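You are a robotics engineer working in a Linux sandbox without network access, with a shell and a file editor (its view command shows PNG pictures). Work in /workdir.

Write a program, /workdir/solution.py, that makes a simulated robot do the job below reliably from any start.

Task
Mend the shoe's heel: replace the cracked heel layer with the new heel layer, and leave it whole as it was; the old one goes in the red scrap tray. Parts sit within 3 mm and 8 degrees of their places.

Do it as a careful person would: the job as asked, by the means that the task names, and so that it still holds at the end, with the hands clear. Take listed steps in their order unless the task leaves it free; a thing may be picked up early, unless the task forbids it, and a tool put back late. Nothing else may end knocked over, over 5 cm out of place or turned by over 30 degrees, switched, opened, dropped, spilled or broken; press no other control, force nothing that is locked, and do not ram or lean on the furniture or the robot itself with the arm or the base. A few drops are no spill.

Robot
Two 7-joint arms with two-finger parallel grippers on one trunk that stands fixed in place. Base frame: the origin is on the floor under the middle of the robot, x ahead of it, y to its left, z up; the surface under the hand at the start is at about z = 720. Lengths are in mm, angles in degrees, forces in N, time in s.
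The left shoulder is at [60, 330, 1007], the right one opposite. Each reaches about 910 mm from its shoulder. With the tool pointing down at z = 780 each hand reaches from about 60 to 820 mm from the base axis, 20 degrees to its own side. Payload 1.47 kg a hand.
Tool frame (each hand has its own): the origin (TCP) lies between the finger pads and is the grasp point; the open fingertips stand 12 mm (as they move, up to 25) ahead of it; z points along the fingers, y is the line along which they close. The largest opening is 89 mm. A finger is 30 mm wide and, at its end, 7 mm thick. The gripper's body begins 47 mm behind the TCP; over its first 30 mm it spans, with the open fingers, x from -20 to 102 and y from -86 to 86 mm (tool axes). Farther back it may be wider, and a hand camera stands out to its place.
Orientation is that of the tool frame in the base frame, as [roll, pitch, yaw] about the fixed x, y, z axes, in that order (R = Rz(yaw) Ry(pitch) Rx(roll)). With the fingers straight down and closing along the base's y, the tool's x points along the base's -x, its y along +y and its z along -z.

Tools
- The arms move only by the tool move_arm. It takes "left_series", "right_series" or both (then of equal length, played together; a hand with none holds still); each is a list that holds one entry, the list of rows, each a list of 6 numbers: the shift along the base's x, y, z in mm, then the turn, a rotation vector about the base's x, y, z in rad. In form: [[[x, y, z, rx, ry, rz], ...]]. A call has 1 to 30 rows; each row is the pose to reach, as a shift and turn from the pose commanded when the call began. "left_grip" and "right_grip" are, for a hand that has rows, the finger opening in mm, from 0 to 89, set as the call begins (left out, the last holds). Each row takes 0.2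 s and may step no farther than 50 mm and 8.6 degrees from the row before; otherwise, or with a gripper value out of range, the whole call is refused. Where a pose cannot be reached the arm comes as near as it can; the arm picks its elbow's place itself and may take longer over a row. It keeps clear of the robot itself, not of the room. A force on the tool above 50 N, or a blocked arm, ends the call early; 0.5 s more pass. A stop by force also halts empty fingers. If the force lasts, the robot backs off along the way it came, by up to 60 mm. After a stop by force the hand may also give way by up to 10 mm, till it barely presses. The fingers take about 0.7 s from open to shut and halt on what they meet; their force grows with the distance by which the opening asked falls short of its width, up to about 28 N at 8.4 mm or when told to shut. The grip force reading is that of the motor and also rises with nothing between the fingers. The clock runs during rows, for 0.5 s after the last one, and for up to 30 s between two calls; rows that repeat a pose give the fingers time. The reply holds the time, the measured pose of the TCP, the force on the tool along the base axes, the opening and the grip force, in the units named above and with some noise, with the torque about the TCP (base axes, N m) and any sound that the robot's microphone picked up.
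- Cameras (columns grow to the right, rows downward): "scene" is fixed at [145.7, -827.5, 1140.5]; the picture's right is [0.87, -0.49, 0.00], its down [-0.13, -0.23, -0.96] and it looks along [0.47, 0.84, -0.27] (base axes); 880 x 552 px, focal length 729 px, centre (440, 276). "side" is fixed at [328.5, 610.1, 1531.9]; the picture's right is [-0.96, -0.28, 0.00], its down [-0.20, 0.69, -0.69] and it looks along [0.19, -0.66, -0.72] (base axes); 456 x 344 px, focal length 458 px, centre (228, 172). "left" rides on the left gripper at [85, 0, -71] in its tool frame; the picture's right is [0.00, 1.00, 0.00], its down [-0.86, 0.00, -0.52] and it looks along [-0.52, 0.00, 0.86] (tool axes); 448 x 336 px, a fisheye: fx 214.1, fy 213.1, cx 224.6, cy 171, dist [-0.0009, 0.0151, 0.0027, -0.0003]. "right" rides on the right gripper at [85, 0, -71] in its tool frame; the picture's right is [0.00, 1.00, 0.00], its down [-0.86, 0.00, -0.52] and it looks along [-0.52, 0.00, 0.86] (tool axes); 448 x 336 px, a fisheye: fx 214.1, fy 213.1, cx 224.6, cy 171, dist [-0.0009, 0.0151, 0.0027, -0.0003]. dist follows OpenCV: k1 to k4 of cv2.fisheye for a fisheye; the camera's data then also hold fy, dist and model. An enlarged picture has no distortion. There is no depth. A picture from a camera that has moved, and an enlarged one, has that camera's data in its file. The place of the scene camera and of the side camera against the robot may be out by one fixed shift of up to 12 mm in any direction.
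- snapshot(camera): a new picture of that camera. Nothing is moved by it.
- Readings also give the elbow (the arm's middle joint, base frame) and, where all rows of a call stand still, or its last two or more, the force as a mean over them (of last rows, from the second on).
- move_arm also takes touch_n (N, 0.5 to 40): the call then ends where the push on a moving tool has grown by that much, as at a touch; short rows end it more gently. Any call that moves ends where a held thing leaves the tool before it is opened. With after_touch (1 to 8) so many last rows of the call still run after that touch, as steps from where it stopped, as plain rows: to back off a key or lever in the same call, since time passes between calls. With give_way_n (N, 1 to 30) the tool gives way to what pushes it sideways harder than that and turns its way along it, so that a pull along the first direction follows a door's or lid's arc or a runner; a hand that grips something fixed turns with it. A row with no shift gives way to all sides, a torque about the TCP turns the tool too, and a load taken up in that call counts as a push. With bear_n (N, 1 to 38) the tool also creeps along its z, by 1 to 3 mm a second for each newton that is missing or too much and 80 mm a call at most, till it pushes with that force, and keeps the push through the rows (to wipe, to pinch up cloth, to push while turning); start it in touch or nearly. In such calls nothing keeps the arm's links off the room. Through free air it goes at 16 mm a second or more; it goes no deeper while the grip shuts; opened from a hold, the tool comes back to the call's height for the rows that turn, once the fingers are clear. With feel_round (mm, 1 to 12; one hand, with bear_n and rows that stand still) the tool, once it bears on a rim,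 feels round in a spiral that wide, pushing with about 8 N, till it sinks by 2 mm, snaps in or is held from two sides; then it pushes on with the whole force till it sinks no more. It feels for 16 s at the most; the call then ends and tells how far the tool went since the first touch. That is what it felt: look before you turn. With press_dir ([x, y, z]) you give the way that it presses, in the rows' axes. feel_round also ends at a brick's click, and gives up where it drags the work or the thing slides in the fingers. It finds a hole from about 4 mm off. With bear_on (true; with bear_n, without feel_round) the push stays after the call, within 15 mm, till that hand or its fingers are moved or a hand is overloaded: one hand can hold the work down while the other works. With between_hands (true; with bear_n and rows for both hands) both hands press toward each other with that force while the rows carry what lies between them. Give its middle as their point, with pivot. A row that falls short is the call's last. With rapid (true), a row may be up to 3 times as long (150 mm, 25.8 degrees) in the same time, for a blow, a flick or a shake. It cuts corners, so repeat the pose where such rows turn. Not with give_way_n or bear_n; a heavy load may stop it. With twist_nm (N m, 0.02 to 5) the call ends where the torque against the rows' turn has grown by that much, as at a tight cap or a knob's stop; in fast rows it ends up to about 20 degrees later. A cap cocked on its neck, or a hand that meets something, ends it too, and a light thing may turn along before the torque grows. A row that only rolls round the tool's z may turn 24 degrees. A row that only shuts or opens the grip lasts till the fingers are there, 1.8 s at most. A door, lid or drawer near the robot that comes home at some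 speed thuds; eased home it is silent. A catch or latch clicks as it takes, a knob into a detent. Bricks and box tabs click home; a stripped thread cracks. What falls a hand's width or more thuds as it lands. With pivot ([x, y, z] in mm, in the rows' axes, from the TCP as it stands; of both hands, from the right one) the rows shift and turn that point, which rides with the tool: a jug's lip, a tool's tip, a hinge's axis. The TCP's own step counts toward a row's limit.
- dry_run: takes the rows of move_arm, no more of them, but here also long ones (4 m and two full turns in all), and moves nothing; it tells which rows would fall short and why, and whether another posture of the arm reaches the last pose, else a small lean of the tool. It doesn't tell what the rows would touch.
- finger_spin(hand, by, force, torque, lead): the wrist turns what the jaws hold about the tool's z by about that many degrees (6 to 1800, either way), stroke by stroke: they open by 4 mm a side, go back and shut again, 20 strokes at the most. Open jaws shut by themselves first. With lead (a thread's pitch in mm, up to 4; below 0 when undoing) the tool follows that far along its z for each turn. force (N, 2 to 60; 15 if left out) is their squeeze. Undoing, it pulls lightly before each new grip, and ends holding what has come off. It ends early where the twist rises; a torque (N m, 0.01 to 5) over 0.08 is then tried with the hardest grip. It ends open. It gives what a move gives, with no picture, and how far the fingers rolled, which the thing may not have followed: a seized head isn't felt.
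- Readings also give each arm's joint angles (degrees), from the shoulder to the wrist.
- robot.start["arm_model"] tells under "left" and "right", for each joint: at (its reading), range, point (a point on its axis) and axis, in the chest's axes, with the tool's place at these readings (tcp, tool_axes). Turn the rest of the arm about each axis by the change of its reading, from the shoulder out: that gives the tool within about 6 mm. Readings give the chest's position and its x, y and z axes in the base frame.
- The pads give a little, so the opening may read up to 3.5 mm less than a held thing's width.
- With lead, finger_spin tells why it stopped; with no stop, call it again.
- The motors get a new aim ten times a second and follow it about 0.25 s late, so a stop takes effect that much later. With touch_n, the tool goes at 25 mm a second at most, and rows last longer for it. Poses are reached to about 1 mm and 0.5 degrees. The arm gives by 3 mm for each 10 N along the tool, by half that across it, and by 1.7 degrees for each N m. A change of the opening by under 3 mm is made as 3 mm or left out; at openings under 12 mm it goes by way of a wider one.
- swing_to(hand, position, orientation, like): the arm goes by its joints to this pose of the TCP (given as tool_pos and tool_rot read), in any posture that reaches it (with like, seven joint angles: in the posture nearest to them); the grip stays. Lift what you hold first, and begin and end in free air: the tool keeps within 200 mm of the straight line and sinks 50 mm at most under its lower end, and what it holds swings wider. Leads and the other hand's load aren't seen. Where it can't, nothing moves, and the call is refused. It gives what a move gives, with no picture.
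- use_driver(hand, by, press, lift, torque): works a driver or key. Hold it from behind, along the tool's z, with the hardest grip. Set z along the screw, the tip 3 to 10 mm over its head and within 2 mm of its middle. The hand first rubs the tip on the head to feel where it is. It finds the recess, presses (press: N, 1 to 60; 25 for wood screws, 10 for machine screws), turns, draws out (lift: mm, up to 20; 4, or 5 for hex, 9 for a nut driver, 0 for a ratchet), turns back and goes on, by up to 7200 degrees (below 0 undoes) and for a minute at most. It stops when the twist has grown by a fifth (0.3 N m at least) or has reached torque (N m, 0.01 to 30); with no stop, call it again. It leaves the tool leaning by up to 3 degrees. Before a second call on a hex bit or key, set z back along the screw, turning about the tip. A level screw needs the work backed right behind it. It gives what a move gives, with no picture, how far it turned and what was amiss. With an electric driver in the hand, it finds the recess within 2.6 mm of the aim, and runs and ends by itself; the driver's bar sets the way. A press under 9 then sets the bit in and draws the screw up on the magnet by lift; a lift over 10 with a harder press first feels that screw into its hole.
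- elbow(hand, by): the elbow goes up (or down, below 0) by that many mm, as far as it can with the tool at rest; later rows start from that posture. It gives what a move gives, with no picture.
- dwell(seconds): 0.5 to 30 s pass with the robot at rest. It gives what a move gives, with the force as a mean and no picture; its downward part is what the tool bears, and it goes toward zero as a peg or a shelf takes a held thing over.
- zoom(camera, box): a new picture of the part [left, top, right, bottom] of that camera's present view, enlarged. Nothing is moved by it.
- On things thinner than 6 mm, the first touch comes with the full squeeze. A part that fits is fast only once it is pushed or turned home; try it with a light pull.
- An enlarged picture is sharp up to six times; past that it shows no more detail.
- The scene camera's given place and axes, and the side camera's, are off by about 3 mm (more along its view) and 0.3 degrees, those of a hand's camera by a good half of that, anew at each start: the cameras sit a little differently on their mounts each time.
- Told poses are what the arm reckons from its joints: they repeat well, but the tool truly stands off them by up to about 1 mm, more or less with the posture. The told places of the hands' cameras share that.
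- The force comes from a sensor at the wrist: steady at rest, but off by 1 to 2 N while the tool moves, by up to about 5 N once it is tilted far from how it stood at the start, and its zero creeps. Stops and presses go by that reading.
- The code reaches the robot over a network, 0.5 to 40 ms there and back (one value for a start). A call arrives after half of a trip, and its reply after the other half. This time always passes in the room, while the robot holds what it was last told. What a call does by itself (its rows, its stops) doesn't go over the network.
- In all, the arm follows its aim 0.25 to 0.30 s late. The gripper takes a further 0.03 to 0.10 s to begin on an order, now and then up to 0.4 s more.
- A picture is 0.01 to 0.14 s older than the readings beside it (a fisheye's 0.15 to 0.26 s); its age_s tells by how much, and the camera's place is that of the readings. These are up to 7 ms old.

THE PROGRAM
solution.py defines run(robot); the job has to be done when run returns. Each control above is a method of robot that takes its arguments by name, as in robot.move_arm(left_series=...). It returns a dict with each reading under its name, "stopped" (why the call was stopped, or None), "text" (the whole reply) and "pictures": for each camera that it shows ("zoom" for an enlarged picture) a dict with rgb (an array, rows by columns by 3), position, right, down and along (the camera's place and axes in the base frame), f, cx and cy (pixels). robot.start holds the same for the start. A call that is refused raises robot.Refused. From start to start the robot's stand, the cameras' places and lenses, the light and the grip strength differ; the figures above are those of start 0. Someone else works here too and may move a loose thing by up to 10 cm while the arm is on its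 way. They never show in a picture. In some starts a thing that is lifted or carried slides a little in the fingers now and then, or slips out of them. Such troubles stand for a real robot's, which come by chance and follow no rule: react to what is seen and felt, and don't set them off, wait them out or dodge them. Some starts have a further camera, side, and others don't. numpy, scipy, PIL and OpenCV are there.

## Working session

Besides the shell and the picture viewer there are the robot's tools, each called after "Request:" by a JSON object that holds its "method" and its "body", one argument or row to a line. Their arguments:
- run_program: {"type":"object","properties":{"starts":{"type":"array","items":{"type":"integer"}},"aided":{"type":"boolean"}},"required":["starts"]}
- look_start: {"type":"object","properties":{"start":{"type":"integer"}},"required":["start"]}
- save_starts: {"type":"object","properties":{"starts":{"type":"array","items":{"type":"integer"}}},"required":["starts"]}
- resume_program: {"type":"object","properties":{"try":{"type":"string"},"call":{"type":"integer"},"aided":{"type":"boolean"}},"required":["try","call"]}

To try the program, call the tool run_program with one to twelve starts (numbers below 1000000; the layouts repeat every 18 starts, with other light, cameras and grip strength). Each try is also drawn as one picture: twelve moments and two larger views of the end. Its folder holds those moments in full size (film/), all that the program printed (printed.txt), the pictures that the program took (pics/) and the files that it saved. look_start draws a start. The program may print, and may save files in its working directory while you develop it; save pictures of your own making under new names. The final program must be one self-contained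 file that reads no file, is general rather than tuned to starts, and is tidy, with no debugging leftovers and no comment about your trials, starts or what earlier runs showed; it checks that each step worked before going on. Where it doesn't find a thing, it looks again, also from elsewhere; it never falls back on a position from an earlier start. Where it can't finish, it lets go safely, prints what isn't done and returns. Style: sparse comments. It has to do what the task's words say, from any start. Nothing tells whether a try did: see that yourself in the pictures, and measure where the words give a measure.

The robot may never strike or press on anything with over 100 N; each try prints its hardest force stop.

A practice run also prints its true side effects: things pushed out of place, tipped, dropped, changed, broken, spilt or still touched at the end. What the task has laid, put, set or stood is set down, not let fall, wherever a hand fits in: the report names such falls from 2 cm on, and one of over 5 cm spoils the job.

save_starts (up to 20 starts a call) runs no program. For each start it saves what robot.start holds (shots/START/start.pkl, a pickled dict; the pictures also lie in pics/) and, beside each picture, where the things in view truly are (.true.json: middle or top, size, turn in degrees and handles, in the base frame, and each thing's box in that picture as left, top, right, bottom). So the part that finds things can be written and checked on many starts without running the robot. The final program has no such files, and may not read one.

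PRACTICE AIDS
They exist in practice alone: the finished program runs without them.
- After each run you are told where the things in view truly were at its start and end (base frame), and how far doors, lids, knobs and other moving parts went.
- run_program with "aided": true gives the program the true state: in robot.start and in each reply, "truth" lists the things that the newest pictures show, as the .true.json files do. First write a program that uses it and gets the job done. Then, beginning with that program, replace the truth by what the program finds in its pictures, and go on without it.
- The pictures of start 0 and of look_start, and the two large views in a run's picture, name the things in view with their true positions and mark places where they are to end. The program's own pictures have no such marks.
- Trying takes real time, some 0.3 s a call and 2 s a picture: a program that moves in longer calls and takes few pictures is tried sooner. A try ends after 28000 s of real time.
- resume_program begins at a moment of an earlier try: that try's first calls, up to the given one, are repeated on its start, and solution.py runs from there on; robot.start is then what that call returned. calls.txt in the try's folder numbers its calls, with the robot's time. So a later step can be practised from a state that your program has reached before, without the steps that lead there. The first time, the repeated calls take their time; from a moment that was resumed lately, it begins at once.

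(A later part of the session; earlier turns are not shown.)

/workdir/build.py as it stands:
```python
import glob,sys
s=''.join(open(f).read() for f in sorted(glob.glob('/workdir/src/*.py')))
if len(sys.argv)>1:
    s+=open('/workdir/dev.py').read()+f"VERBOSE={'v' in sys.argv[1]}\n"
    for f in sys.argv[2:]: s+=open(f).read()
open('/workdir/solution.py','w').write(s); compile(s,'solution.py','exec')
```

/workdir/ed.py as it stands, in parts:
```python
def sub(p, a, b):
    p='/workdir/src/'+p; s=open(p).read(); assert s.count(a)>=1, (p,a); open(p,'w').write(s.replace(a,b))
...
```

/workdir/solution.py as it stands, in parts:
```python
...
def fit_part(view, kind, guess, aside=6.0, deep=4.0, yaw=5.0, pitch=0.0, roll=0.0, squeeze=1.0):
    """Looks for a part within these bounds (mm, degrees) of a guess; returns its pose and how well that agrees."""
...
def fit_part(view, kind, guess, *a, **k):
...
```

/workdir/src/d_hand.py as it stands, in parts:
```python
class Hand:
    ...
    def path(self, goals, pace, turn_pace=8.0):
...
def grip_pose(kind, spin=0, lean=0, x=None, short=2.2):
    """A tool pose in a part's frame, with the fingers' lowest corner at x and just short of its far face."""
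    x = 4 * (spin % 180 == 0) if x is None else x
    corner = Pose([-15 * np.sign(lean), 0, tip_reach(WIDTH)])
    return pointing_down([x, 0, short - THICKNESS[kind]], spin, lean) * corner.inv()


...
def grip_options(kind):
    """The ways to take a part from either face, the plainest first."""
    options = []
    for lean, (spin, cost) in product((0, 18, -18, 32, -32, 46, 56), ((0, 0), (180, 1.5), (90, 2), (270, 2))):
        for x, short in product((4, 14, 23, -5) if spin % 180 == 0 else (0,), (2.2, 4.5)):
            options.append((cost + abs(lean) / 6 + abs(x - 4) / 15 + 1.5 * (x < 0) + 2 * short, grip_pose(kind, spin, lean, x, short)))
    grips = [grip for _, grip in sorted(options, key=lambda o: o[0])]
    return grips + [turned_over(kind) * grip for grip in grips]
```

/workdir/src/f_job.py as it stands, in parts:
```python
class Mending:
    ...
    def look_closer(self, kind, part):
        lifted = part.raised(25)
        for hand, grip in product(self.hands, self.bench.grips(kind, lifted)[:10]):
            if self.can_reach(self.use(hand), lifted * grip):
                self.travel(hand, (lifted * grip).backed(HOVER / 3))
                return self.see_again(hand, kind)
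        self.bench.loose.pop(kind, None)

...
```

```bash
cd /workdir; cat src/f_job.py
```

```text
class Mending:
    def __init__(self, robot):
        self.hands = [Hand(robot, "left"), Hand(robot, "right")]
        self.bench = Bench()
        self.hand = self.hands[0]
        self.lost_at = None
        self.cap_touch = None
        self.failed_grips = []

    # Moving about

    def use(self, hand):
        for other in self.hands:
            if other is not hand:
                self.rest(other)
        self.hand = hand
        return hand

    def hand_for(self, point):
        return self.use(self.hands[0 if point[1] > -40 else 1])

    def rest(self, hand):
        pose = pointing_down([380, 340 * hand.sign, self.bench.safe_z + 170], -90)
        if hand.wound:
            hand.unwind()
        if distance(hand.pose, pose) > 20:
            self.travel(hand, pose)

    def way_to(self, hand, start, goal):
        z = max(self.bench.clear_height(pose, hand.load) for pose in (start, goal))
        way = [start.at_height(z)] if start.p[2] < z else []
        if hand.held:
            way += [Pose([x, y, z], start.R) for x, y, _ in self.bench.detour(start, goal)]
        return way + [goal.at_height(max(z, goal.p[2]))]

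    def travel(self, hand, goal):
        way = self.way_to(hand, hand.pose, goal)
        if np.linalg.norm((goal.p - hand.pose.p)[:2]) > 15 or angle_between(hand.pose, goal) > 10:
            hand.move(*way, grip=None if hand.held else OPEN)
        self.approach(hand, goal)

    def approach(self, hand, goal):
        low = goal.p[2] < min(hand.pose.p[2], self.bench.clear_height(goal, hand.load))
        if distance(hand.pose, goal) > 1 or angle_between(hand.pose, goal) > 1:
            if hand.move(goal, touch=5.0 if low else None):
                raise Setback("something is in the way")

    def can_reach(self, hand, *tools):
        way, start = [], hand.pose
        for tool in tools:
            way += self.way_to(hand, start, tool.backed(HOVER)) + [tool]
            start = tool
        return hand.reaches(*way)

    # Looking

    def views(self, near=None):
        """Whole pictures from more and more places, first round a point; yields the hand and its view."""
        bench = self.bench
        if near is None:
            for hand in self.hands:
                yield hand, hand.look()
        centre = np.mean(WORKSPACE, 0) if bench.board is None else bench.board.p[:2]
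        points = ([] if near is None else [near[:2]]) + [centre + [0, y] for y in (170, -170, 0)]
        for shifts in (((-60, 0), (0, -40), (100, 0)), ((-130, -60), (40, 70), (140, -70))):
            for point in points:
                for shift in shifts:
                    pose = pointing_down([*(point + shift), bench.safe_z + 100], -90)
                    hand = self.hand_for(pose.p)
                    if hand.reaches(*self.way_to(hand, hand.pose, pose)):
                        self.travel(hand, pose)
                        yield hand, hand.look()

    def calibrate(self, hand):
        """Finds where the hand's camera truly sits, from its own fingers against a plain ground."""
        found = []
        for x, y in ((-30, 280), (-60, 350), (-10, 240), (-70, 300), (-40, 400), (-90, 200)):
            place = self.bench.board.p + [x, 150 + y * hand.sign, 0]
            self.travel(hand, pointing_down(place, -90).at_height(self.bench.safe_z + 25))
            offset = camera_offset(hand.look(hand.pose.apply(grid([-22, 22], [-48, 48], [-20, 28]))))
            if offset is not None:
                like = [other for other in found if np.linalg.norm(other - offset) < 0.8]
                found = like + [offset] if like else found + [offset]
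                if like:
                    break
        if not found:
            raise Trouble(f"the {hand.side} camera does not show its fingers clearly")
        hand.offset = np.median(found, 0)

    def inspect(self, hand, kind, guess, aside=8.0, deep=5.0, yaw=6.0, may_tilt=False, known=True):
        """The pose of a part that lies near a guess, or None."""
        view = hand.look(surroundings(guess, aside))
        if view is None:
            return None
        pose, agreement = fit_part(view, kind, guess, aside, deep, yaw)
        if may_tilt and agreement < 0.88:
            near, far = fit_part(view, kind, pose, 2, 2, 2, 4, 4), fit_part(view, kind, guess, 8, max(deep, 8), 8, 30, 30)
            tilted, better = fit_part(view, kind, (far if far[1] > near[1] + 0.04 else near)[0], 2, 3, 2, 5, 5)
            if better > agreement + 0.06:
                pose, agreement = tilted, better
        confirms = known and distance(pose, guess) < 2.5 and angle_between(pose, guess) < 3
        if agreement < (FAIR_FIT if confirms else GOOD_FIT) or not self.has_colour(view, kind, pose, known):
            return None
        return self.bench.settled(kind, true_frame(view, kind, pose), view.position)

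    def has_colour(self, view, kind, pose, known):
        """Whether a face may be this part's; where the part is not known to be, no other may be much likelier."""
        face, green = facing(kind, pose, view.position), self.bench.green
        if face.p[2] < self.bench.floor + 25:
            green = green_round(view, face, green)
        gaps = {k: colour_gap(face_colour(view, face), green, k) for k in COLOURS}
        return gaps[kind] < 3.5 and (known or gaps[kind] < min(gaps.values()) + 1)

    def search(self, kind, levels, near=None, may_tilt=False):
        """Looks from place after place for a part that lies on one of these levels (area, height)."""
        bench = self.bench
        others = [middle(k, pose) for k, pose in bench.loose.items() if k != kind]
        if bench.heel is not None and kind != bench.top_kind:
            others.append(middle(bench.top_kind, bench.top))

        def is_other(pose, within):
            return any(np.linalg.norm(middle(kind, pose) - other) < within for other in others)

        for hand, view in self.views(near):
            found = [candidate for area, z in levels for candidate in part_candidates(view, kind, bench.green, area, z)]
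            guesses = [guess for score, guess in sorted(found, key=lambda c: -c[0]) if score > 0.3]
            for guess in [guess for guess in guesses if not is_other(guess, 5)][:4]:
                pose = self.inspect(hand, kind, guess, 8, 22, 8, may_tilt, known=False)
                if pose is not None and not is_other(pose, 6):
                    return pose
        raise Trouble(f"the {NAMES[kind]} was not found")

    def find_heel(self):
        bench = self.bench
        z = bench.floor + HEEL_HEIGHT
        level = bench.area(70), z + bench.stack_height - THICKNESS[bench.top_kind]
        near = None if bench.heel is None else bench.heel.p
        bench.heel = self.search(bench.top_kind, [level], near).levelled().at_height(z)

    def measure_heel(self, hand):
        """Takes the heel's place anew from the face on top of it."""
        bench = self.bench
        top = self.inspect(hand, bench.top_kind, bench.top, aside=10 if self.cap_touch else 14)
        if top is None or (self.cap_touch and abs(top.p[2] - bench.top.p[2]) > 4):
            return False
        if self.cap_touch:
            ray = top.p - (hand.pose * hand.mount).p
            top = top.shifted(ray / ray[2] * (bench.top.p[2] - top.p[2]))
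        bench.heel = top.levelled().raised(-bench.stack_height)
        return True

    def hover_over_heel(self, hand):
        for _ in range(4):
            self.travel(hand, (self.bench.top * grip_pose("cap")).raised(HOVER))
            if self.measure_heel(hand):
                return
            self.find_heel()
            self.use(hand)
        raise Trouble("the heel cannot be made out")

    def find_tray(self):
        bench = self.bench
        for _, view in self.views(None if bench.tray is None else bench.tray.p):
            tray = find_tray(view, bench.area(150), bench.floor)
            if tray is not None:
                bench.tray = tray
                return
        raise Trouble("the scrap tray was not found")

    def locate(self, kind):
        bench = self.bench
        if kind in bench.stack:
            return bench.top
        if kind not in bench.loose:
            bench.loose[kind] = self.search(kind, bench.landing_levels(), self.lost_at, may_tilt=True)
        return bench.loose[kind]

    def see_again(self, hand, kind):
        bench = self.bench
        if kind in bench.stack:
            if not self.measure_heel(hand):
                raise Setback("the heel is not where it was")
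            return bench.top
        known = bench.loose.pop(kind)
        part = self.inspect(hand, kind, known, aside=10, deep=8, may_tilt=True)
        if part is None:
            self.lost_at = known.p
            raise Setback("it is not where it was")
        bench.loose[kind] = part
        return part

    def measure_load(self, hand):
        """Finds how the part sits in the fingers."""
        guess = hand.pose * hand.load
        across = hand.holds_by_sides()
        squeeze = [1, min(hand.opening / WIDTH, 1), 1] if across else [min(hand.opening / LENGTH, 1), 1, 1]
        for aside, deep, swing in ((4, 3, 5), (12, 8, 30), (28, 22, 30)):
            view = hand.look(surroundings(guess, aside))
            view.load = None
            tilts = (swing, 2) if across else (2, swing)
            pose, agreement = fit_part(view, hand.held, guess, aside, deep, 3, *tilts, squeeze)
            if agreement > GOOD_FIT and abs(hand.pose.local(pose.p)[1]) < 3:
                hand.load = hand.pose.inv() * pose
                return True
        return False

    def green_share(self, hand, goal):
        """From above a goal: the share of the ground in sight there that is bare board."""
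        tool = pointing_down(goal.p, hand.heading(goal * hand.load.inv()))
        self.travel(hand, tool.at_height(self.bench.clear_height(tool, hand.load)))
        view = hand.look()
        ground = goal.at_height(self.bench.floor).apply(face_points(3, 0) * 1.25)
        seen = view.shows(ground)
        return is_green(view.colours(ground[seen] if seen.any() else ground)).mean()

    def touch_cap(self, hand):
        """Brings the shut fingertips down on the cap's middle; returns the height of its face."""
        tool = self.bench.top * pointing_down([1, 0, tip_reach(0)], 0)
        hand.nudge(grip=0)
        self.approach(hand, tool.raised(14))
        if not hand.move(tool.raised(-10), pace=1.5, touch=2.5):
            raise Setback("the fingers did not meet the cap")
        return hand.pose.p[2] - tip_reach(0)

    # Choosing

    def choose_grip(self, kind, part, goals):
        """A hand and a grip for a part, and whether they serve at one of its goals or only to lay it down better."""
        bench = self.bench
        hands = self.hands if np.mean([pose.p[1] for pose in [part] + goals[:1]]) > -20 else self.hands[::-1]
        grips = bench.grips(kind, part)
        grips.sort(key=lambda grip: sum(angle_between(grip, other) < 1 for other in self.failed_grips) // 2)
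        within_reach = lru_cache(None)(lambda hand, grip: self.can_reach(self.use(hand), part * grip))
        for stage in (goals, bench.resting_poses(kind, part.p), [part]):
            for hand, grip in product(hands, grips):
                roomy = bench.roomy_goals(kind, grip, stage)
                if any(within_reach(hand, grip) and self.can_reach(self.use(hand), part * grip, goal * grip)
                       for goal in islice(roomy, 8)):
                    return hand, grip, stage is goals
        for hand in hands:
            hand.wound = True
        self.look_closer(kind, part)
        raise Setback(f"the {NAMES[kind]} lies where no hand can take it")

    def look_closer(self, kind, part):
        lifted = part.raised(25)
        for hand, grip in product(self.hands, self.bench.grips(kind, lifted)[:10]):
            if self.can_reach(self.use(hand), lifted * grip):
                self.travel(hand, (lifted * grip).backed(HOVER / 3))
                return self.see_again(hand, kind)
        self.bench.loose.pop(kind, None)

    def reachable_goals(self, hand, goals):
        grip = hand.load.inv()
        roomy = self.bench.roomy_goals(hand.held, grip, goals, MOST_DROP)
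        return (goal for goal in roomy if self.can_reach(hand, goal * grip))

    # Handling

    def reach_for(self, hand, kind, grip):
        """Brings the open fingers round the part; returns its pose as seen from there."""
        bench = self.bench
        if kind in bench.stack:
            self.hover_over_heel(hand)
        else:
            self.travel(hand, (bench.loose[kind] * grip).backed(HOVER))
            self.see_again(hand, kind)
        for _ in range(3):
            part = self.locate(kind)
            tool = part * grip
            if not bench.fits(tool.raised(1), kind):
                raise Setback("the fingers have no room there")
            self.approach(hand, tool.backed(22))
            if hand.move(tool, pace=4, touch=4.0):
                if distance(hand.pose, tool) > 4:
                    raise Setback("the fingers met something")
                hand.nudge(-1.5 * tool.R[:, 2])
            seen = self.see_again(hand, kind)
            if distance(seen, part) < 3.5 and angle_between(seen, part) < 8:
                return seen
            hand.move(hand.pose.backed(22), pace=8)
        raise Setback("it does not stay in one place")

    def close_on(self, hand, kind, part):
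        hand.nudge(grip=GRIP)
        if not hand.grips():
            hand.nudge(grip=OPEN)
            raise Setback("the fingers missed it")
        hand.held, hand.load = kind, hand.pose.inv() * part
        hand.load.p[1] = 0.0

    def pick_up(self, hand, kind, grip):
        bench = self.bench
        part = self.reach_for(hand, kind, grip)
        hand.nudge()
        at_rest = hand.force
        self.close_on(hand, kind, part)
        bench.loose.pop(kind, None)
        if kind in bench.stack:
            bench.stack.remove(kind)
        if bench.over_heel(part):
            self.ease_off(hand, at_rest)
        else:
            hand.move(hand.pose.raised(3).backed(HOVER), pace=8)

    def ease_off(self, hand, at_rest):
        """Pulls a part straight up off the pegs; if the shoe comes along, it is lowered again."""
        start = hand.pose
        hand.bear(at_rest, 1.5, lambda force, gained: gained > (3 if force > -3 else 8))
        if hand.force[2] - at_rest[2] < -4 or hand.pose.p[2] < start.p[2] + 2:
            hand.bear(at_rest, -1.5, lambda force, _: force > -2)
            self.let_go(hand)
            raise Setback("it did not come off")
        hand.move(hand.pose.at_height(start.p[2] + 22), pace=8)

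    def let_go(self, hand):
        self.lost_at = (hand.pose * hand.load).p
        hand.held = hand.load = None
        hand.nudge(grip=OPEN)
        hand.move(hand.pose.backed(HOVER), pace=12)

    def set_down(self, hand, goal):
        kind = hand.held
        self.travel(hand, (goal * hand.load.inv()).backed(HOVER))
        self.measure_load(hand)
        tool = goal * hand.load.inv()
        self.approach(hand, tool.raised(12))
        if not hand.move(tool.raised(-8), pace=2, touch=3.0) or hand.pose.p[2] > tool.p[2] + MOST_DROP + 1:
            raise Setback("it did not come to rest on the ground")
        self.let_go(hand)
        self.bench.loose[kind] = goal
        self.see_again(hand, kind)

    def set_aside(self, hand):
        """Lays the held part on a bare place of the board, right side up."""
        if hand.held == "cap" and hand.load.R[2, 2] > 0:
            hand = self.hand_over(hand)
        taken = []
        for goal in self.reachable_goals(hand, self.bench.resting_poses(hand.held, hand.pose.p)):
            if all(distance(goal, other) > 40 for other in taken):
                if self.green_share(hand, goal) > 0.96:
                    return self.set_down(hand, goal)
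                taken.append(goal)
        self.unload(hand)

    def unload(self, hand):
        """Lowers the held part with the tool upright, however it sits there, and lets go once it is on the ground."""
        bench = self.bench
        for spot, heading in product(bench.free_spots(hand.held, hand.pose.p), (hand.heading(hand.pose), -90)):
            tool = pointing_down(spot, heading)
            tool = tool.shifted(spot - (tool * hand.load).p)
            if self.can_reach(hand, tool):
                self.travel(hand, tool.at_height(bench.clear_height(tool, hand.load)))
                hand.move(tool, pace=3, touch=3.0)
                if (hand.pose * hand.load).apply(rim_points(hand.held))[:, 2].min() < bench.floor + 20:
                    return self.let_go(hand)
        hand.move(hand.pose.at_height(bench.floor), pace=3, touch=3.0)
        self.let_go(hand)

    def meet(self, giver, taker):
        """Holds a part out between the hands; returns the other hand's grip on its two free edges."""
        self.rest(self.use(giver))
        spins = (90, 270) if giver.holds_by_sides() else (0, 180)
        for part, spin in product(self.bench.meeting_poses(taker.sign), spins):
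            grip = grip_pose(giver.held, spin, short=3.0)
            if self.can_reach(giver, part * giver.load.inv()) and self.can_reach(taker, part * grip):
                self.travel(giver, part * giver.load.inv())
                if self.can_reach(taker, part * grip):
                    return grip
        raise Setback("the hands cannot meet")

    def hand_over(self, giver):
        """Turns a part over by passing it to the other hand, which takes it from the far side."""
        taker, kind = self.hands[1 - self.hands.index(giver)], giver.held
        grip = self.meet(giver, taker)
        giver.wound = taker.wound = True
        self.measure_load(giver)
        part = giver.pose * giver.load
        self.travel(taker, (part * grip).backed(HOVER))
        part = self.inspect(taker, kind, part, aside=5) or part
        taker.move((part * grip).backed(22))
        if taker.move(part * grip, pace=4, touch=4.0):
            raise Setback("the fingers met something")
        self.close_on(taker, kind, part)
        self.hand = taker
        self.let_go(giver)
        taker.move(taker.pose.backed(2 * HOVER))
        self.rest(self.use(taker))
        self.measure_load(taker)
        return taker

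    def scrap(self, hand):
        bench = self.bench
        goal = next(self.reachable_goals(hand, bench.tray_poses(hand.held)), None)
        if goal is None or self.green_share(hand, goal) > 0.1:
            raise Setback("the tray is not where it was")
        self.set_down(hand, goal)

    def fit_on(self, hand):
        """Lowers the held part over the pegs; where it stands on their tips, it tries again close by."""
        bench, kind = self.bench, hand.held
        if not self.measure_load(hand):
            raise Setback("its seat in the fingers is unclear")
        self.travel(hand, (bench.top * hand.load.inv()).raised(HOVER + 25) * Pose([-14, 0, 0]))
        if not self.measure_heel(hand):
            self.set_aside(hand)
            self.hover_over_heel(hand)
            raise Setback("the heel was not where it had been")
        seat, pegs = bench.seat_poses(kind)[0], PEG_LENGTH - bench.stack_height
        self.approach(hand, (seat * hand.load.inv()).raised(pegs + 12))
        highest = -np.inf
        hand.sounds.clear()
        for x, y in SEAT_TRIES:
            if not self.measure_load(hand) or (seat * hand.load.inv()).tilt < 168:
                raise Setback("it has shifted in the fingers")
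            tool = seat * Pose([x, y, 0]) * hand.load.inv()
            hand.move(tool.raised(pegs + 5), pace=4)
            at_rest = hand.force
            if not hand.move(tool.raised(-5), pace=1.5, touch=3.0):
                raise Setback("the heel is not under it")
            hand.bear(at_rest, -1.2, lambda force, gained: force > 10 or gained < -pegs - 4)
            proud = hand.pose.p[2] - tool.p[2]
            if proud < 3.2 or proud < min(highest - 2.5, 4.5) or hand.heard("snap"):
                break
            highest = max(highest, proud)
            hand.move(hand.pose.at_height(tool.p[2] + pegs + 6), pace=4)
        else:
            raise Setback("it does not go over the pegs")
        self.let_go(hand)
        bench.stack.append(kind)
        if not self.measure_heel(hand):
            bench.stack.pop()
            raise Setback("it does not sit on the heel")

    def press_cap(self, hand):
        self.touch_cap(hand)
        hand.nudge([0, 0, 3])
        hand.bear(hand.force, -1.5, lambda force, _: force > (18 if hand.heard("snap") else 40))
        hand.nudge([0, 0, 6])
        proud = self.touch_cap(hand) - self.cap_touch
        hand.move(hand.pose.raised(30))
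        hand.nudge(grip=OPEN)
        if proud > (1.5 if hand.heard("snap") else 0.6):
            raise Setback("it did not snap home")

    def transfer(self, kind, goals, put):
        """Moves a part once; returns whether that was to its goal."""
        part = self.locate(kind)
        hand, grip, direct = self.choose_grip(kind, part, goals(kind))
        self.failed_grips.append(grip)
        self.pick_up(hand, kind, grip)
        self.failed_grips.clear()
        (put if direct else self.set_aside)(hand)
        return direct

    def recover(self):
        """Backs away, puts down what is held and straightens out the arms."""
        hand = self.hand
        self.lost_at = hand.pose.p
        for each in sorted(self.hands, key=lambda h: bool(h.held)):
            with suppress(Setback):
                each.move(each.pose.backed(30), pace=10)
                if each.wound:
                    self.rest(each)
        if hand.held:
            try:
                self.measure_load(hand)
                self.set_aside(hand)
            except Setback:
                self.lost_at = self.hand.pose.p

    # The job: each step returns whether it is done, and is called again if not

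    def survey(self):
        bench = self.bench
        board = next(filter(None, (find_board(view) for _, view in self.views())), None)
        if board is None:
            raise Trouble("the work board was not found")
        bench.board, bench.board_size, bench.green = board
        self.find_heel()
        self.find_tray()
        bench.riser = bench.loose["new"] = self.search("new", [(bench.area(70), bench.floor + 5)])
        for hand in self.hands[::-1]:
            self.calibrate(self.use(hand))
        hand = self.hand_for(bench.heel.p)
        self.hover_over_heel(hand)
        self.cap_touch = self.touch_cap(hand)
        bench.heel = bench.heel.at_height(self.cap_touch - bench.stack_height)
        bench.floor = bench.heel.p[2] - HEEL_HEIGHT
        hand.move(hand.pose.raised(30))
        hand.nudge(grip=OPEN)
        return True

    def remove_cap(self):
        return self.transfer("cap", lambda kind: self.bench.resting_poses(kind, self.bench.heel.p), self.set_aside)

    def scrap_old(self):
        self.find_tray()
        if self.bench.in_tray("old", self.locate("old")):
            return True
        self.transfer("old", self.bench.tray_poses, self.scrap)
        return False

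    def fit_new(self):
        return self.transfer("new", self.bench.seat_poses, self.fit_on)

    def fit_cap(self):
        seated = self.transfer("cap", self.bench.seat_poses, self.fit_on)
        if seated:
            self.press_cap(self.hand)
        return seated

    def persist(self, step):
        for _ in range(TRIES):
            try:
                if self.hand.held:
                    self.unload(self.hand)
                if step():
                    return
            except Setback as why:
                print(f"Setback: {why}.")
                self.recover()
        raise Trouble("the step kept going wrong")

    def withdraw(self):
        """Lets go safely and takes both hands clear."""
        for hand in [self.hand] + self.hands:
            try:
                if hand.held:
                    self.unload(hand)
                self.rest(hand)
            except Setback as why:
                print(f"The {hand.side} hand may not be clear: {why}.")


def run(robot):
    job = Mending(robot)
    steps = [("find the shoe, the tray and the new layer", job.survey),
             ("take the cap off", job.remove_cap),
             ("put the cracked layer in the scrap tray", job.scrap_old),
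             ("fit the new layer", job.fit_new),
             ("press the cap home", job.fit_cap)]
    try:
        while steps:
            job.persist(steps[0][1])
            steps.pop(0)
        print("The heel is mended.")
    except Trouble as why:
        print(f"Stopped: {why}. Not done: " + "; ".join(name for name, _ in steps) + ".")
    job.withdraw()
```

```bash
cd /workdir; cp -r src bak/src_ctx4; cat ed.py; cat dev.py; cat x_drop.py; cat rs.sh; awk 'length>120{print FILENAME": "FNR": "length}' src/*.py
```

```text
def sub(p, a, b):
    p='/workdir/src/'+p; s=open(p).read(); assert s.count(a)>=1, (p,a); open(p,'w').write(s.replace(a,b))
def cut(p, a, b, new):
    p='/workdir/src/'+p; s=open(p).read(); i=s.index(a); j=s.index(b,i); open(p,'w').write(s[:i]+new+s[j:])


# ---- development harness (never part of the final file) ----
import pickle, builtins, time as _time, traceback
np.set_printoptions(suppress=True, precision=1, linewidth=200)
_log = open('log.txt', 'w'); _T = {}; _data = []; _state = {}
def log(*a): builtins.print(*a, file=_log, flush=True)
def print(*a): builtins.print(*a); log('PRINT', *a)
_TN = {'cap': 'black rubber heel cap', 'old': 'cracked heel layer', 'new': 'new heel layer', 'heel': 'brown shoe on its stand'}
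class Spy:
    def __init__(s, r): s.r = r; s.start = r.start; s.Refused = r.Refused; s.n = 0; s.t = 0; s.upd(r.start)
    def upd(s, rep):
        for t in rep.get('truth', []): _T[t['name']] = t
    def __getattr__(s, k):
        def f(**kw):
            rep = getattr(s.r, k)(**kw); s.n += 1; s.upd(rep); s.t = rep.get('time', s.t)
            if k == 'dry_run' and 'short' in rep['text']: log('   dry', rep['text'][:150])
            if k == 'move_arm':
                side = 'left' if 'left_series' in kw else 'right'
                h = [l for l in rep['text'].split('\n') if l.startswith('heard')]
                if VERBOSE or h or rep['stopped']:
                    log(f'   #{s.n} t{s.t} {side[0]}', np.array(rep[side + '_tool_pos']), 'F', np.array(rep[side + '_ft_force']), 'w', rep[side + '_grip_width'], rep[side + '_grip_force'], h, (rep['stopped'] or '')[:75])
            return rep
        return f
def _truth(kind):
    t = _T.get(_TN[kind])
    if t is None: return None
    if kind == 'heel':
        a = np.radians(t['yaw']); return np.array([t['centre'][0] - 87.6 * np.cos(a), t['centre'][1] - 87.6 * np.sin(a), 850]), t['yaw'], t['tilt']
    return np.array(t['centre']) + [0, 0, 5], t['yaw'], t['tilt']
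_fit = fit_part
def fit_part(view, kind, guess, *a, **k):
    t0 = _time.process_time(); pose, ag = _fit(view, kind, guess, *a, **k); t = _truth(kind)
    g = _state['job'].bench.green
    col = face_colour(view, pose)
    log(f'  fit {kind} #{_state["spy"].n} ag {ag:.2f}', pose.p, f'yaw {pose.yaw:.1f} tilt {pose.tilt:.1f}', '' if t is None else f'ERR {pose.p - t[0]} {(pose.yaw - t[1] + 180) % 360 - 180:.1f} truetilt {t[2]}', 'gap', np.array([colour_gap(col, g, q) for q in COLOURS]), f'{_time.process_time() - t0:.1f}s')
    if not _data or _data[-1]['view']['picture'] is not view.picture:
        _data.append(dict(n=_state['spy'].n, kind=kind, guess=(guess.p, guess.R), args=a, fit=(pose.p, pose.R), ag=ag, truth=t, green=g, held=_state['job'].hand.held, side=_state['job'].hand.side, offset=_state['job'].hand.offset,
                          view=dict(picture=view.picture, tool=(view.tool.p, view.tool.R), opening=view.opening, position=view.position, load=None if view.load is None else (view.load.p, view.load.R))))
    return pose, ag
_off = camera_offset
def camera_offset(view):
    o = _off(view); log('  offset', None if o is None else np.array2string(o, precision=2))
    _data.append(dict(n=_state['spy'].n, kind='fingers', side=_state['job'].hand.side, view=dict(picture=view.picture, tool=(view.tool.p, view.tool.R), opening=view.opening, position=view.position, load=None)))
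    return o
_bear = Hand.bear
def _bear2(self, at_rest, step, done):
    fs = []
    def d(f, g): fs.append((round(float(f), 1), round(float(g), 1))); return done(f, g)
    try: return _bear(self, at_rest, step, d)
    finally: log('  bear', step, *[f'{f}/{g}' for f, g in fs], '->', self.pose.p, self.force - at_rest)
Hand.bear = _bear2
def _wrap(name):
    f = getattr(Mending, name)
    def g(self, *a, **k):
        _state['job'] = self
        log(name, f'#{_state["spy"].n} t{_state["spy"].t}', *[x.side if isinstance(x, Hand) else x if isinstance(x, str) else x.p if isinstance(x, Pose) else '' for x in a])
        r = f(self, *a, **k)
        if name == 'touch_cap': log('  touch z', round(r, 2))
        return r
    setattr(Mending, name, g)
for _n in ('survey', 'search', 'pick_up', 'set_down', 'set_aside', 'scrap', 'fit_on', 'press_cap', 'touch_cap', 'recover', 'ease_off', 'let_go', 'unload', 'choose_grip', 'hand_over', 'meet'): _wrap(_n)
_run = run
def run(robot):
    _state['spy'] = Spy(robot)
    try: _run(_state['spy'])
    except Exception: log(traceback.format_exc()); print('CRASH')
    finally:
        log('END', _state['spy'].n, _state['spy'].t); pickle.dump(_data, open('data.pkl', 'wb'))
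_unw = Hand.unwind
def _unw2(self):
    j = self.read('joint angles'); _unw(self); log('  unwind', self.side, j.round(), '->', self.read('joint angles').round(), self.pose.p)
Hand.unwind = _unw2
_play = Hand.play; _inj = {}
def _play2(self, rows, grip=None, touch=None):
    if not _inj:
        rng = np.random.default_rng(int(abs(self.robot.start['pictures']['scene']['position'][0]) * 1000) + SALT)
        lifts = sorted(rng.choice(4, NDROPS, replace=False)); _inj.update(plan={int(k): rng.uniform(0.4, 3.6) for k in lifts}, lift=-1, step=-1, t=0); log('INJ plan', _inj['plan'])
    step = _state.get('stepno', -1)
    if self.held and step in _inj['plan'] and touch is None and len(rows) > 3:
        k = int(_inj['plan'][step] / 0.2)
        if k >= len(rows): _inj['plan'][step] -= 0.2 * len(rows)
        else:
            del _inj['plan'][step]; kind = self.held; k = max(k, 1)
            self.reply = self.robot.move_arm(**self.series(rows[:k]))
            d = np.array(rows[min(k + 3, len(rows) - 1)][:3]) - rows[k - 1][:3]
            self.reply = self.robot.move_arm(**self.series([[*(d * f), 0, 0, 0] for f in (.3, .6, .85, 1, 1, 1)]), **{self.side + '_grip': 64.0})
            self.reply = self.robot.move_arm(**self.series([[0] * 6] * 3), **{self.side + '_grip': 45.0})
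            self.look(); t = _T[_TN[kind]]; log('INJ dropped', kind, 'at', self.pose.p, '->', t['centre'], t['yaw'], t['tilt'])
            self.held = self.load = None
            raise Setback('injected drop')
    return _play(self, rows, grip, touch)
Hand.play = _play2
for _i, _n in enumerate(('remove_cap', 'scrap_old', 'fit_new', 'fit_cap')):
    def _mk(i, f):
        def g(self): _state['stepno'] = i; log('STEP', i); return f(self)
        return g
    setattr(Mending, _n, _mk(_i, getattr(Mending, _n)))
SALT, NDROPS = 1, 4
#!/bin/bash
# summary of a batch
for d in runs/$1_*; do echo "== $d"; grep -h "INJ dropped\|PRINT\|^END\|^pick_up\|Error\|left the tool" $d/log.txt | grep -v "injected drop" | sed 's/PRINT //; s/stopped in row.*held thing/SLIP/; s/F \[.*SLIP/SLIP/' | cut -c1-${2:-130} | grep -v "^pick_up.*\[ 4\.   0\.  1[45]\.6\]"; done
src/d_hand.py: 185: 135
src/f_job.py: 99: 122
```

```bash
cd /workdir; cat > /tmp/e.py <<'EOF'
import sys; sys.path.insert(0,'/workdir')
from ed import *
sub('d_hand.py','''    for lean, (spin, cost) in product((0, 18, -18, 32, -32, 46, 56), ((0, 0), (180, 1.5), (90, 2), (270, 2))):
        for x, short in product((4, 14, 23, -5) if spin % 180 == 0 else (0,), (2.2, 4.5)):
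            options.append((cost + abs(lean) / 6 + abs(x - 4) / 15 + 1.5 * (x < 0) + 2 * short, grip_pose(kind, spin, lean, x, short)))
''','''    for lean, (spin, spin_cost) in product((0, 18, -18, 32, -32, 46, 56), ((0, 0), (180, 1.5), (90, 2), (270, 2))):
        for x, short in product((4, 14, 23, -5) if spin % 180 == 0 else (0,), (2.2, 4.5)):
            cost = spin_cost + abs(lean) / 6 + abs(x - 4) / 15 + 1.5 * (x < 0) + 2 * short
            options.append((cost, grip_pose(kind, spin, lean, x, short)))
''')
sub('f_job.py','''            near, far = fit_part(view, kind, pose, 2, 2, 2, 4, 4), fit_part(view, kind, guess, 8, max(deep, 8), 8, 30, 30)
''','''            near = fit_part(view, kind, pose, 2, 2, 2, 4, 4)
            far = fit_part(view, kind, guess, 8, max(deep, 8), 8, 30, 30)
''')
sub('f_job.py','''    def look_closer(self, kind, part):
''','''    def look_closer(self, kind, part):
        """Measures a part anew from close by, or forgets its place if no hand gets near."""
''')
EOF
python3 /tmp/e.py; sed -i 's/^SALT, NDROPS = .*/SALT, NDROPS = 2, 3/' x_drop.py; python3 build.py q x_drop.py; python3 -m pyflakes solution.py 2>&1 | head; awk 'length>120{print FILENAME": "FNR": "length}' src/*.py
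```

```text
python3.13: No module named pyflakes
```

Request:
{"method": "run_program", "body": {
  "starts": [59,65,66,67,68,69,70,71],
  "aided": true
}}

```text
start 59: the program ran to its end; ended at 363 s after 248 calls; force stops 0; side effects: none; picture: runs/034_start59/film.png
truly, at the start (base frame, mm): new heel layer middle [440.0, 201.0, 741.0], turned -82.0 degrees; black rubber heel cap middle [460.0, 68.0, 864.0], turned -90.0 degrees; cracked heel layer middle [460.0, 68.0, 854.0], turned -90.0 degrees; heel scrap top [410.0, -240.0, 734.0], turned -90.0 degrees; brown shoe on its stand middle [460.0, -20.0, 797.0], turned -90.0 degrees; red scrap tray middle [410.0, -240.0, 744.0], turned -90.0 degrees; green work board middle [410.0, 0.0, 728.0], turned -90.0 degrees
truly, at the end (base frame, mm): new heel layer middle [460.0, 68.0, 854.0], turned -90.0 degrees; black rubber heel cap middle [460.0, 68.0, 864.0], turned -90.0 degrees; cracked heel layer middle [413.0, -243.0, 738.0], turned -150.0 degrees; heel scrap top [410.0, -240.0, 734.0], turned -90.0 degrees; red scrap tray middle [410.0, -240.0, 744.0], turned -90.0 degrees; cream brush cup middle [610.0, -370.0, 768.0], turned -90.0 degrees; brown shoe on its stand middle [460.0, -20.0, 797.0], turned -90.0 degrees; steel dish for used swabs middle [600.0, -500.0, 729.0], turned -2.0 degrees
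Setback: injected drop.
Setback: injected drop.
The heel is mended.

start 65: the program ran to its end; ended at 504 s after 332 calls; force stops 0; side effects: none; picture: runs/034_start65/film.png
truly, at the start (base frame, mm): new heel layer middle [440.0, 201.0, 741.0], turned -82.0 degrees; black rubber heel cap middle [460.0, 68.0, 864.0], turned -90.0 degrees; cracked heel layer middle [460.0, 68.0, 854.0], turned -90.0 degrees; heel scrap top [410.0, -240.0, 734.0], turned -90.0 degrees; brown shoe on its stand middle [460.0, -20.0, 797.0], turned -90.0 degrees; red scrap tray middle [410.0, -240.0, 744.0], turned -90.0 degrees; green work board middle [410.0, 0.0, 728.0], turned -90.0 degrees
truly, at the end (base frame, mm): new heel layer middle [461.0, 68.0, 854.0], turned -90.0 degrees; black rubber heel cap middle [460.0, 68.0, 864.0], turned -89.0 degrees; cracked heel layer middle [412.0, -242.0, 738.0], turned -90.0 degrees; heel scrap top [410.0, -240.0, 734.0], turned -90.0 degrees; red scrap tray middle [410.0, -240.0, 744.0], turned -90.0 degrees; cream brush cup middle [610.0, -370.0, 768.0], turned -90.0 degrees; brown shoe on its stand middle [460.0, -20.0, 797.0], turned -90.0 degrees; steel dish for used swabs middle [600.0, -500.0, 729.0], turned -2.0 degrees
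Setback: injected drop.
Setback: injected drop.
Setback: injected drop.
Setback: it is not where it was.
The heel is mended.

start 66: the program ran to its end; ended at 570 s after 369 calls; force stops 0; side effects: none; picture: runs/034_start66/film.png
truly, at the start (base frame, mm): new heel layer middle [440.0, 201.0, 741.0], turned -82.0 degrees; black rubber heel cap middle [460.0, 68.0, 864.0], turned -90.0 degrees; cracked heel layer middle [460.0, 68.0, 854.0], turned -90.0 degrees; heel scrap top [410.0, -240.0, 734.0], turned -90.0 degrees; brown shoe on its stand middle [460.0, -19.0, 797.0], turned -90.0 degrees; red scrap tray middle [410.0, -240.0, 744.0], turned -90.0 degrees; green work board middle [410.0, 0.0, 728.0], turned -90.0 degrees; cream brush cup middle [610.0, -370.0, 768.0], turned -90.0 degrees
truly, at the end (base frame, mm): new heel layer middle [460.0, 68.0, 854.0], turned -90.0 degrees; black rubber heel cap middle [460.0, 68.0, 864.0], turned -90.0 degrees; cracked heel layer middle [413.0, -241.0, 738.0], turned -74.0 degrees; heel scrap top [410.0, -240.0, 734.0], turned -90.0 degrees; red scrap tray middle [410.0, -240.0, 744.0], turned -90.0 degrees; cream brush cup middle [610.0, -370.0, 768.0], turned -90.0 degrees; brown shoe on its stand middle [460.0, -19.0, 797.0], turned -90.0 degrees; steel dish for used swabs middle [600.0, -500.0, 729.0], turned -2.0 degrees
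Setback: injected drop.
Setback: injected drop.
Setback: injected drop.
Setback: it slipped out of the fingers.
The heel is mended.

start 67: the program ran to its end; ended at 320 s after 227 calls; force stops 0; side effects: none; picture: runs/034_start67/film.png
truly, at the start (base frame, mm): new heel layer middle [440.0, 201.0, 741.0], turned -82.0 degrees; black rubber heel cap middle [460.0, 68.0, 864.0], turned -90.0 degrees; cracked heel layer middle [460.0, 68.0, 854.0], turned -90.0 degrees; heel scrap top [410.0, -240.0, 734.0], turned -90.0 degrees; brown shoe on its stand middle [460.0, -20.0, 797.0], turned -90.0 degrees; red scrap tray middle [410.0, -240.0, 744.0], turned -90.0 degrees; green work board middle [410.0, 0.0, 728.0], turned -90.0 degrees
truly, at the end (base frame, mm): new heel layer middle [461.0, 68.0, 854.0], turned -91.0 degrees; black rubber heel cap middle [460.0, 68.0, 864.0], turned -90.0 degrees; cracked heel layer middle [410.0, -242.0, 738.0], turned 91.0 degrees; heel scrap top [410.0, -240.0, 734.0], turned -90.0 degrees; red scrap tray middle [410.0, -240.0, 744.0], turned -90.0 degrees; cream brush cup middle [610.0, -370.0, 768.0], turned -90.0 degrees; brown shoe on its stand middle [460.0, -20.0, 797.0], turned -90.0 degrees; steel dish for used swabs middle [600.0, -500.0, 729.0], turned -2.0 degrees
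Setback: it slipped out of the fingers.
Setback: injected drop.
Setback: injected drop.
The heel is mended.

start 68: the program ran to its end; ended at 470 s after 410 calls; force stops 0; side effects: none; picture: runs/034_start68/film.png
truly, at the start (base frame, mm): new heel layer middle [440.0, 201.0, 741.0], turned -82.0 degrees; black rubber heel cap middle [460.0, 68.0, 864.0], turned -90.0 degrees; cracked heel layer middle [460.0, 68.0, 854.0], turned -90.0 degrees; heel scrap top [410.0, -240.0, 734.0], turned -90.0 degrees; brown shoe on its stand middle [460.0, -20.0, 797.0], turned -90.0 degrees; red scrap tray middle [410.0, -240.0, 744.0], turned -90.0 degrees; green work board middle [410.0, 0.0, 728.0], turned -90.0 degrees
truly, at the end (base frame, mm): new heel layer middle [598.0, 131.0, 749.0], turned -30.0 degrees; black rubber heel cap middle [364.0, 139.0, 735.0], turned -91.0 degrees; cracked heel layer middle [412.0, -242.0, 738.0], turned 90.0 degrees; heel scrap top [410.0, -240.0, 734.0], turned -90.0 degrees; red scrap tray middle [410.0, -240.0, 744.0], turned -90.0 degrees; cream brush cup middle [610.0, -370.0, 768.0], turned -90.0 degrees; brown shoe on its stand middle [460.0, -19.0, 797.0], turned -90.0 degrees; steel dish for used swabs middle [600.0, -500.0, 729.0], turned -2.0 degrees
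Setback: injected drop.
Setback: the heel cap lies where no hand can take it.
Setback: injected drop.
Setback: it did not come off.
Stopped: the new layer was not found. Not done: fit the new layer; press the cap home.

start 69: the program ran to its end; ended at 384 s after 277 calls; force stops 0; side effects: none; picture: runs/034_start69/film.png
truly, at the start (base frame, mm): new heel layer middle [440.0, 201.0, 741.0], turned -82.0 degrees; black rubber heel cap middle [460.0, 68.0, 864.0], turned -90.0 degrees; cracked heel layer middle [460.0, 68.0, 854.0], turned -90.0 degrees; heel scrap top [410.0, -240.0, 734.0], turned -90.0 degrees; brown shoe on its stand middle [460.0, -19.0, 797.0], turned -90.0 degrees; red scrap tray middle [410.0, -240.0, 744.0], turned -90.0 degrees; green work board middle [410.0, 0.0, 728.0], turned -90.0 degrees
truly, at the end (base frame, mm): new heel layer middle [460.0, 67.0, 854.0], turned -90.0 degrees; black rubber heel cap middle [460.0, 68.0, 864.0], turned -90.0 degrees; cracked heel layer middle [411.0, -241.0, 738.0], turned 90.0 degrees; heel scrap top [410.0, -240.0, 734.0], turned -90.0 degrees; red scrap tray middle [410.0, -240.0, 744.0], turned -90.0 degrees; cream brush cup middle [610.0, -370.0, 768.0], turned -90.0 degrees; brown shoe on its stand middle [460.0, -20.0, 797.0], turned -90.0 degrees; steel dish for used swabs middle [600.0, -500.0, 729.0], turned -2.0 degrees
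Setback: injected drop.
Setback: injected drop.
Setback: it slipped out of the fingers.
Setback: injected drop.
The heel is mended.

start 70: the program ran to its end; ended at 341 s after 249 calls; force stops 0; side effects: none; picture: runs/034_start70/film.png
truly, at the start (base frame, mm): new heel layer middle [440.0, 201.0, 741.0], turned -82.0 degrees; black rubber heel cap middle [460.0, 68.0, 864.0], turned -90.0 degrees; cracked heel layer middle [460.0, 68.0, 854.0], turned -90.0 degrees; heel scrap top [410.0, -240.0, 734.0], turned -90.0 degrees; brown shoe on its stand middle [460.0, -20.0, 797.0], turned -90.0 degrees; red scrap tray middle [410.0, -240.0, 744.0], turned -90.0 degrees; green work board middle [410.0, 0.0, 728.0], turned -90.0 degrees; cream brush cup middle [610.0, -370.0, 768.0], turned -90.0 degrees
truly, at the end (base frame, mm): new heel layer middle [461.0, 68.0, 854.0], turned -90.0 degrees; black rubber heel cap middle [460.0, 68.0, 864.0], turned -90.0 degrees; cracked heel layer middle [410.0, -241.0, 738.0], turned -165.0 degrees; heel scrap top [410.0, -240.0, 734.0], turned -90.0 degrees; red scrap tray middle [410.0, -240.0, 744.0], turned -90.0 degrees; cream brush cup middle [610.0, -370.0, 768.0], turned -90.0 degrees; brown shoe on its stand middle [460.0, -20.0, 797.0], turned -90.0 degrees; steel dish for used swabs middle [600.0, -500.0, 729.0], turned -2.0 degrees
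Setback: injected drop.
Setback: injected drop.
The heel is mended.

start 71: the program ran to its end; ended at 698 s after 414 calls; force stops 0; side effects: none; picture: runs/034_start71/film.png
truly, at the start (base frame, mm): new heel layer middle [440.0, 201.0, 741.0], turned -82.0 degrees; black rubber heel cap middle [460.0, 68.0, 864.0], turned -90.0 degrees; cracked heel layer middle [460.0, 68.0, 854.0], turned -90.0 degrees; heel scrap top [410.0, -240.0, 734.0], turned -90.0 degrees; brown shoe on its stand middle [460.0, -20.0, 797.0], turned -90.0 degrees; red scrap tray middle [410.0, -240.0, 744.0], turned -90.0 degrees; green work board middle [410.0, 0.0, 728.0], turned -90.0 degrees; cream brush cup middle [610.0, -370.0, 768.0], turned -90.0 degrees
truly, at the end (base frame, mm): new heel layer middle [458.0, 67.0, 854.0], turned -89.0 degrees; black rubber heel cap middle [458.0, 68.0, 864.0], turned -89.0 degrees; cracked heel layer middle [414.0, -245.0, 738.0], turned 90.0 degrees; heel scrap top [410.0, -240.0, 734.0], turned -90.0 degrees; red scrap tray middle [410.0, -240.0, 744.0], turned -90.0 degrees; cream brush cup middle [610.0, -370.0, 768.0], turned -90.0 degrees; brown shoe on its stand middle [460.0, -20.0, 797.0], turned -89.0 degrees; steel dish for used swabs middle [600.0, -500.0, 729.0], turned -2.0 degrees
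Setback: injected drop.
Setback: injected drop.
Setback: the arm fell short.
Setback: the arm fell short.
Setback: the arm fell short.
Setback: the arm fell short.
Setback: the arm fell short.
Setback: the arm fell short.
Setback: the arm fell short.
Setback: it is not where it was.
The heel is mended.
```

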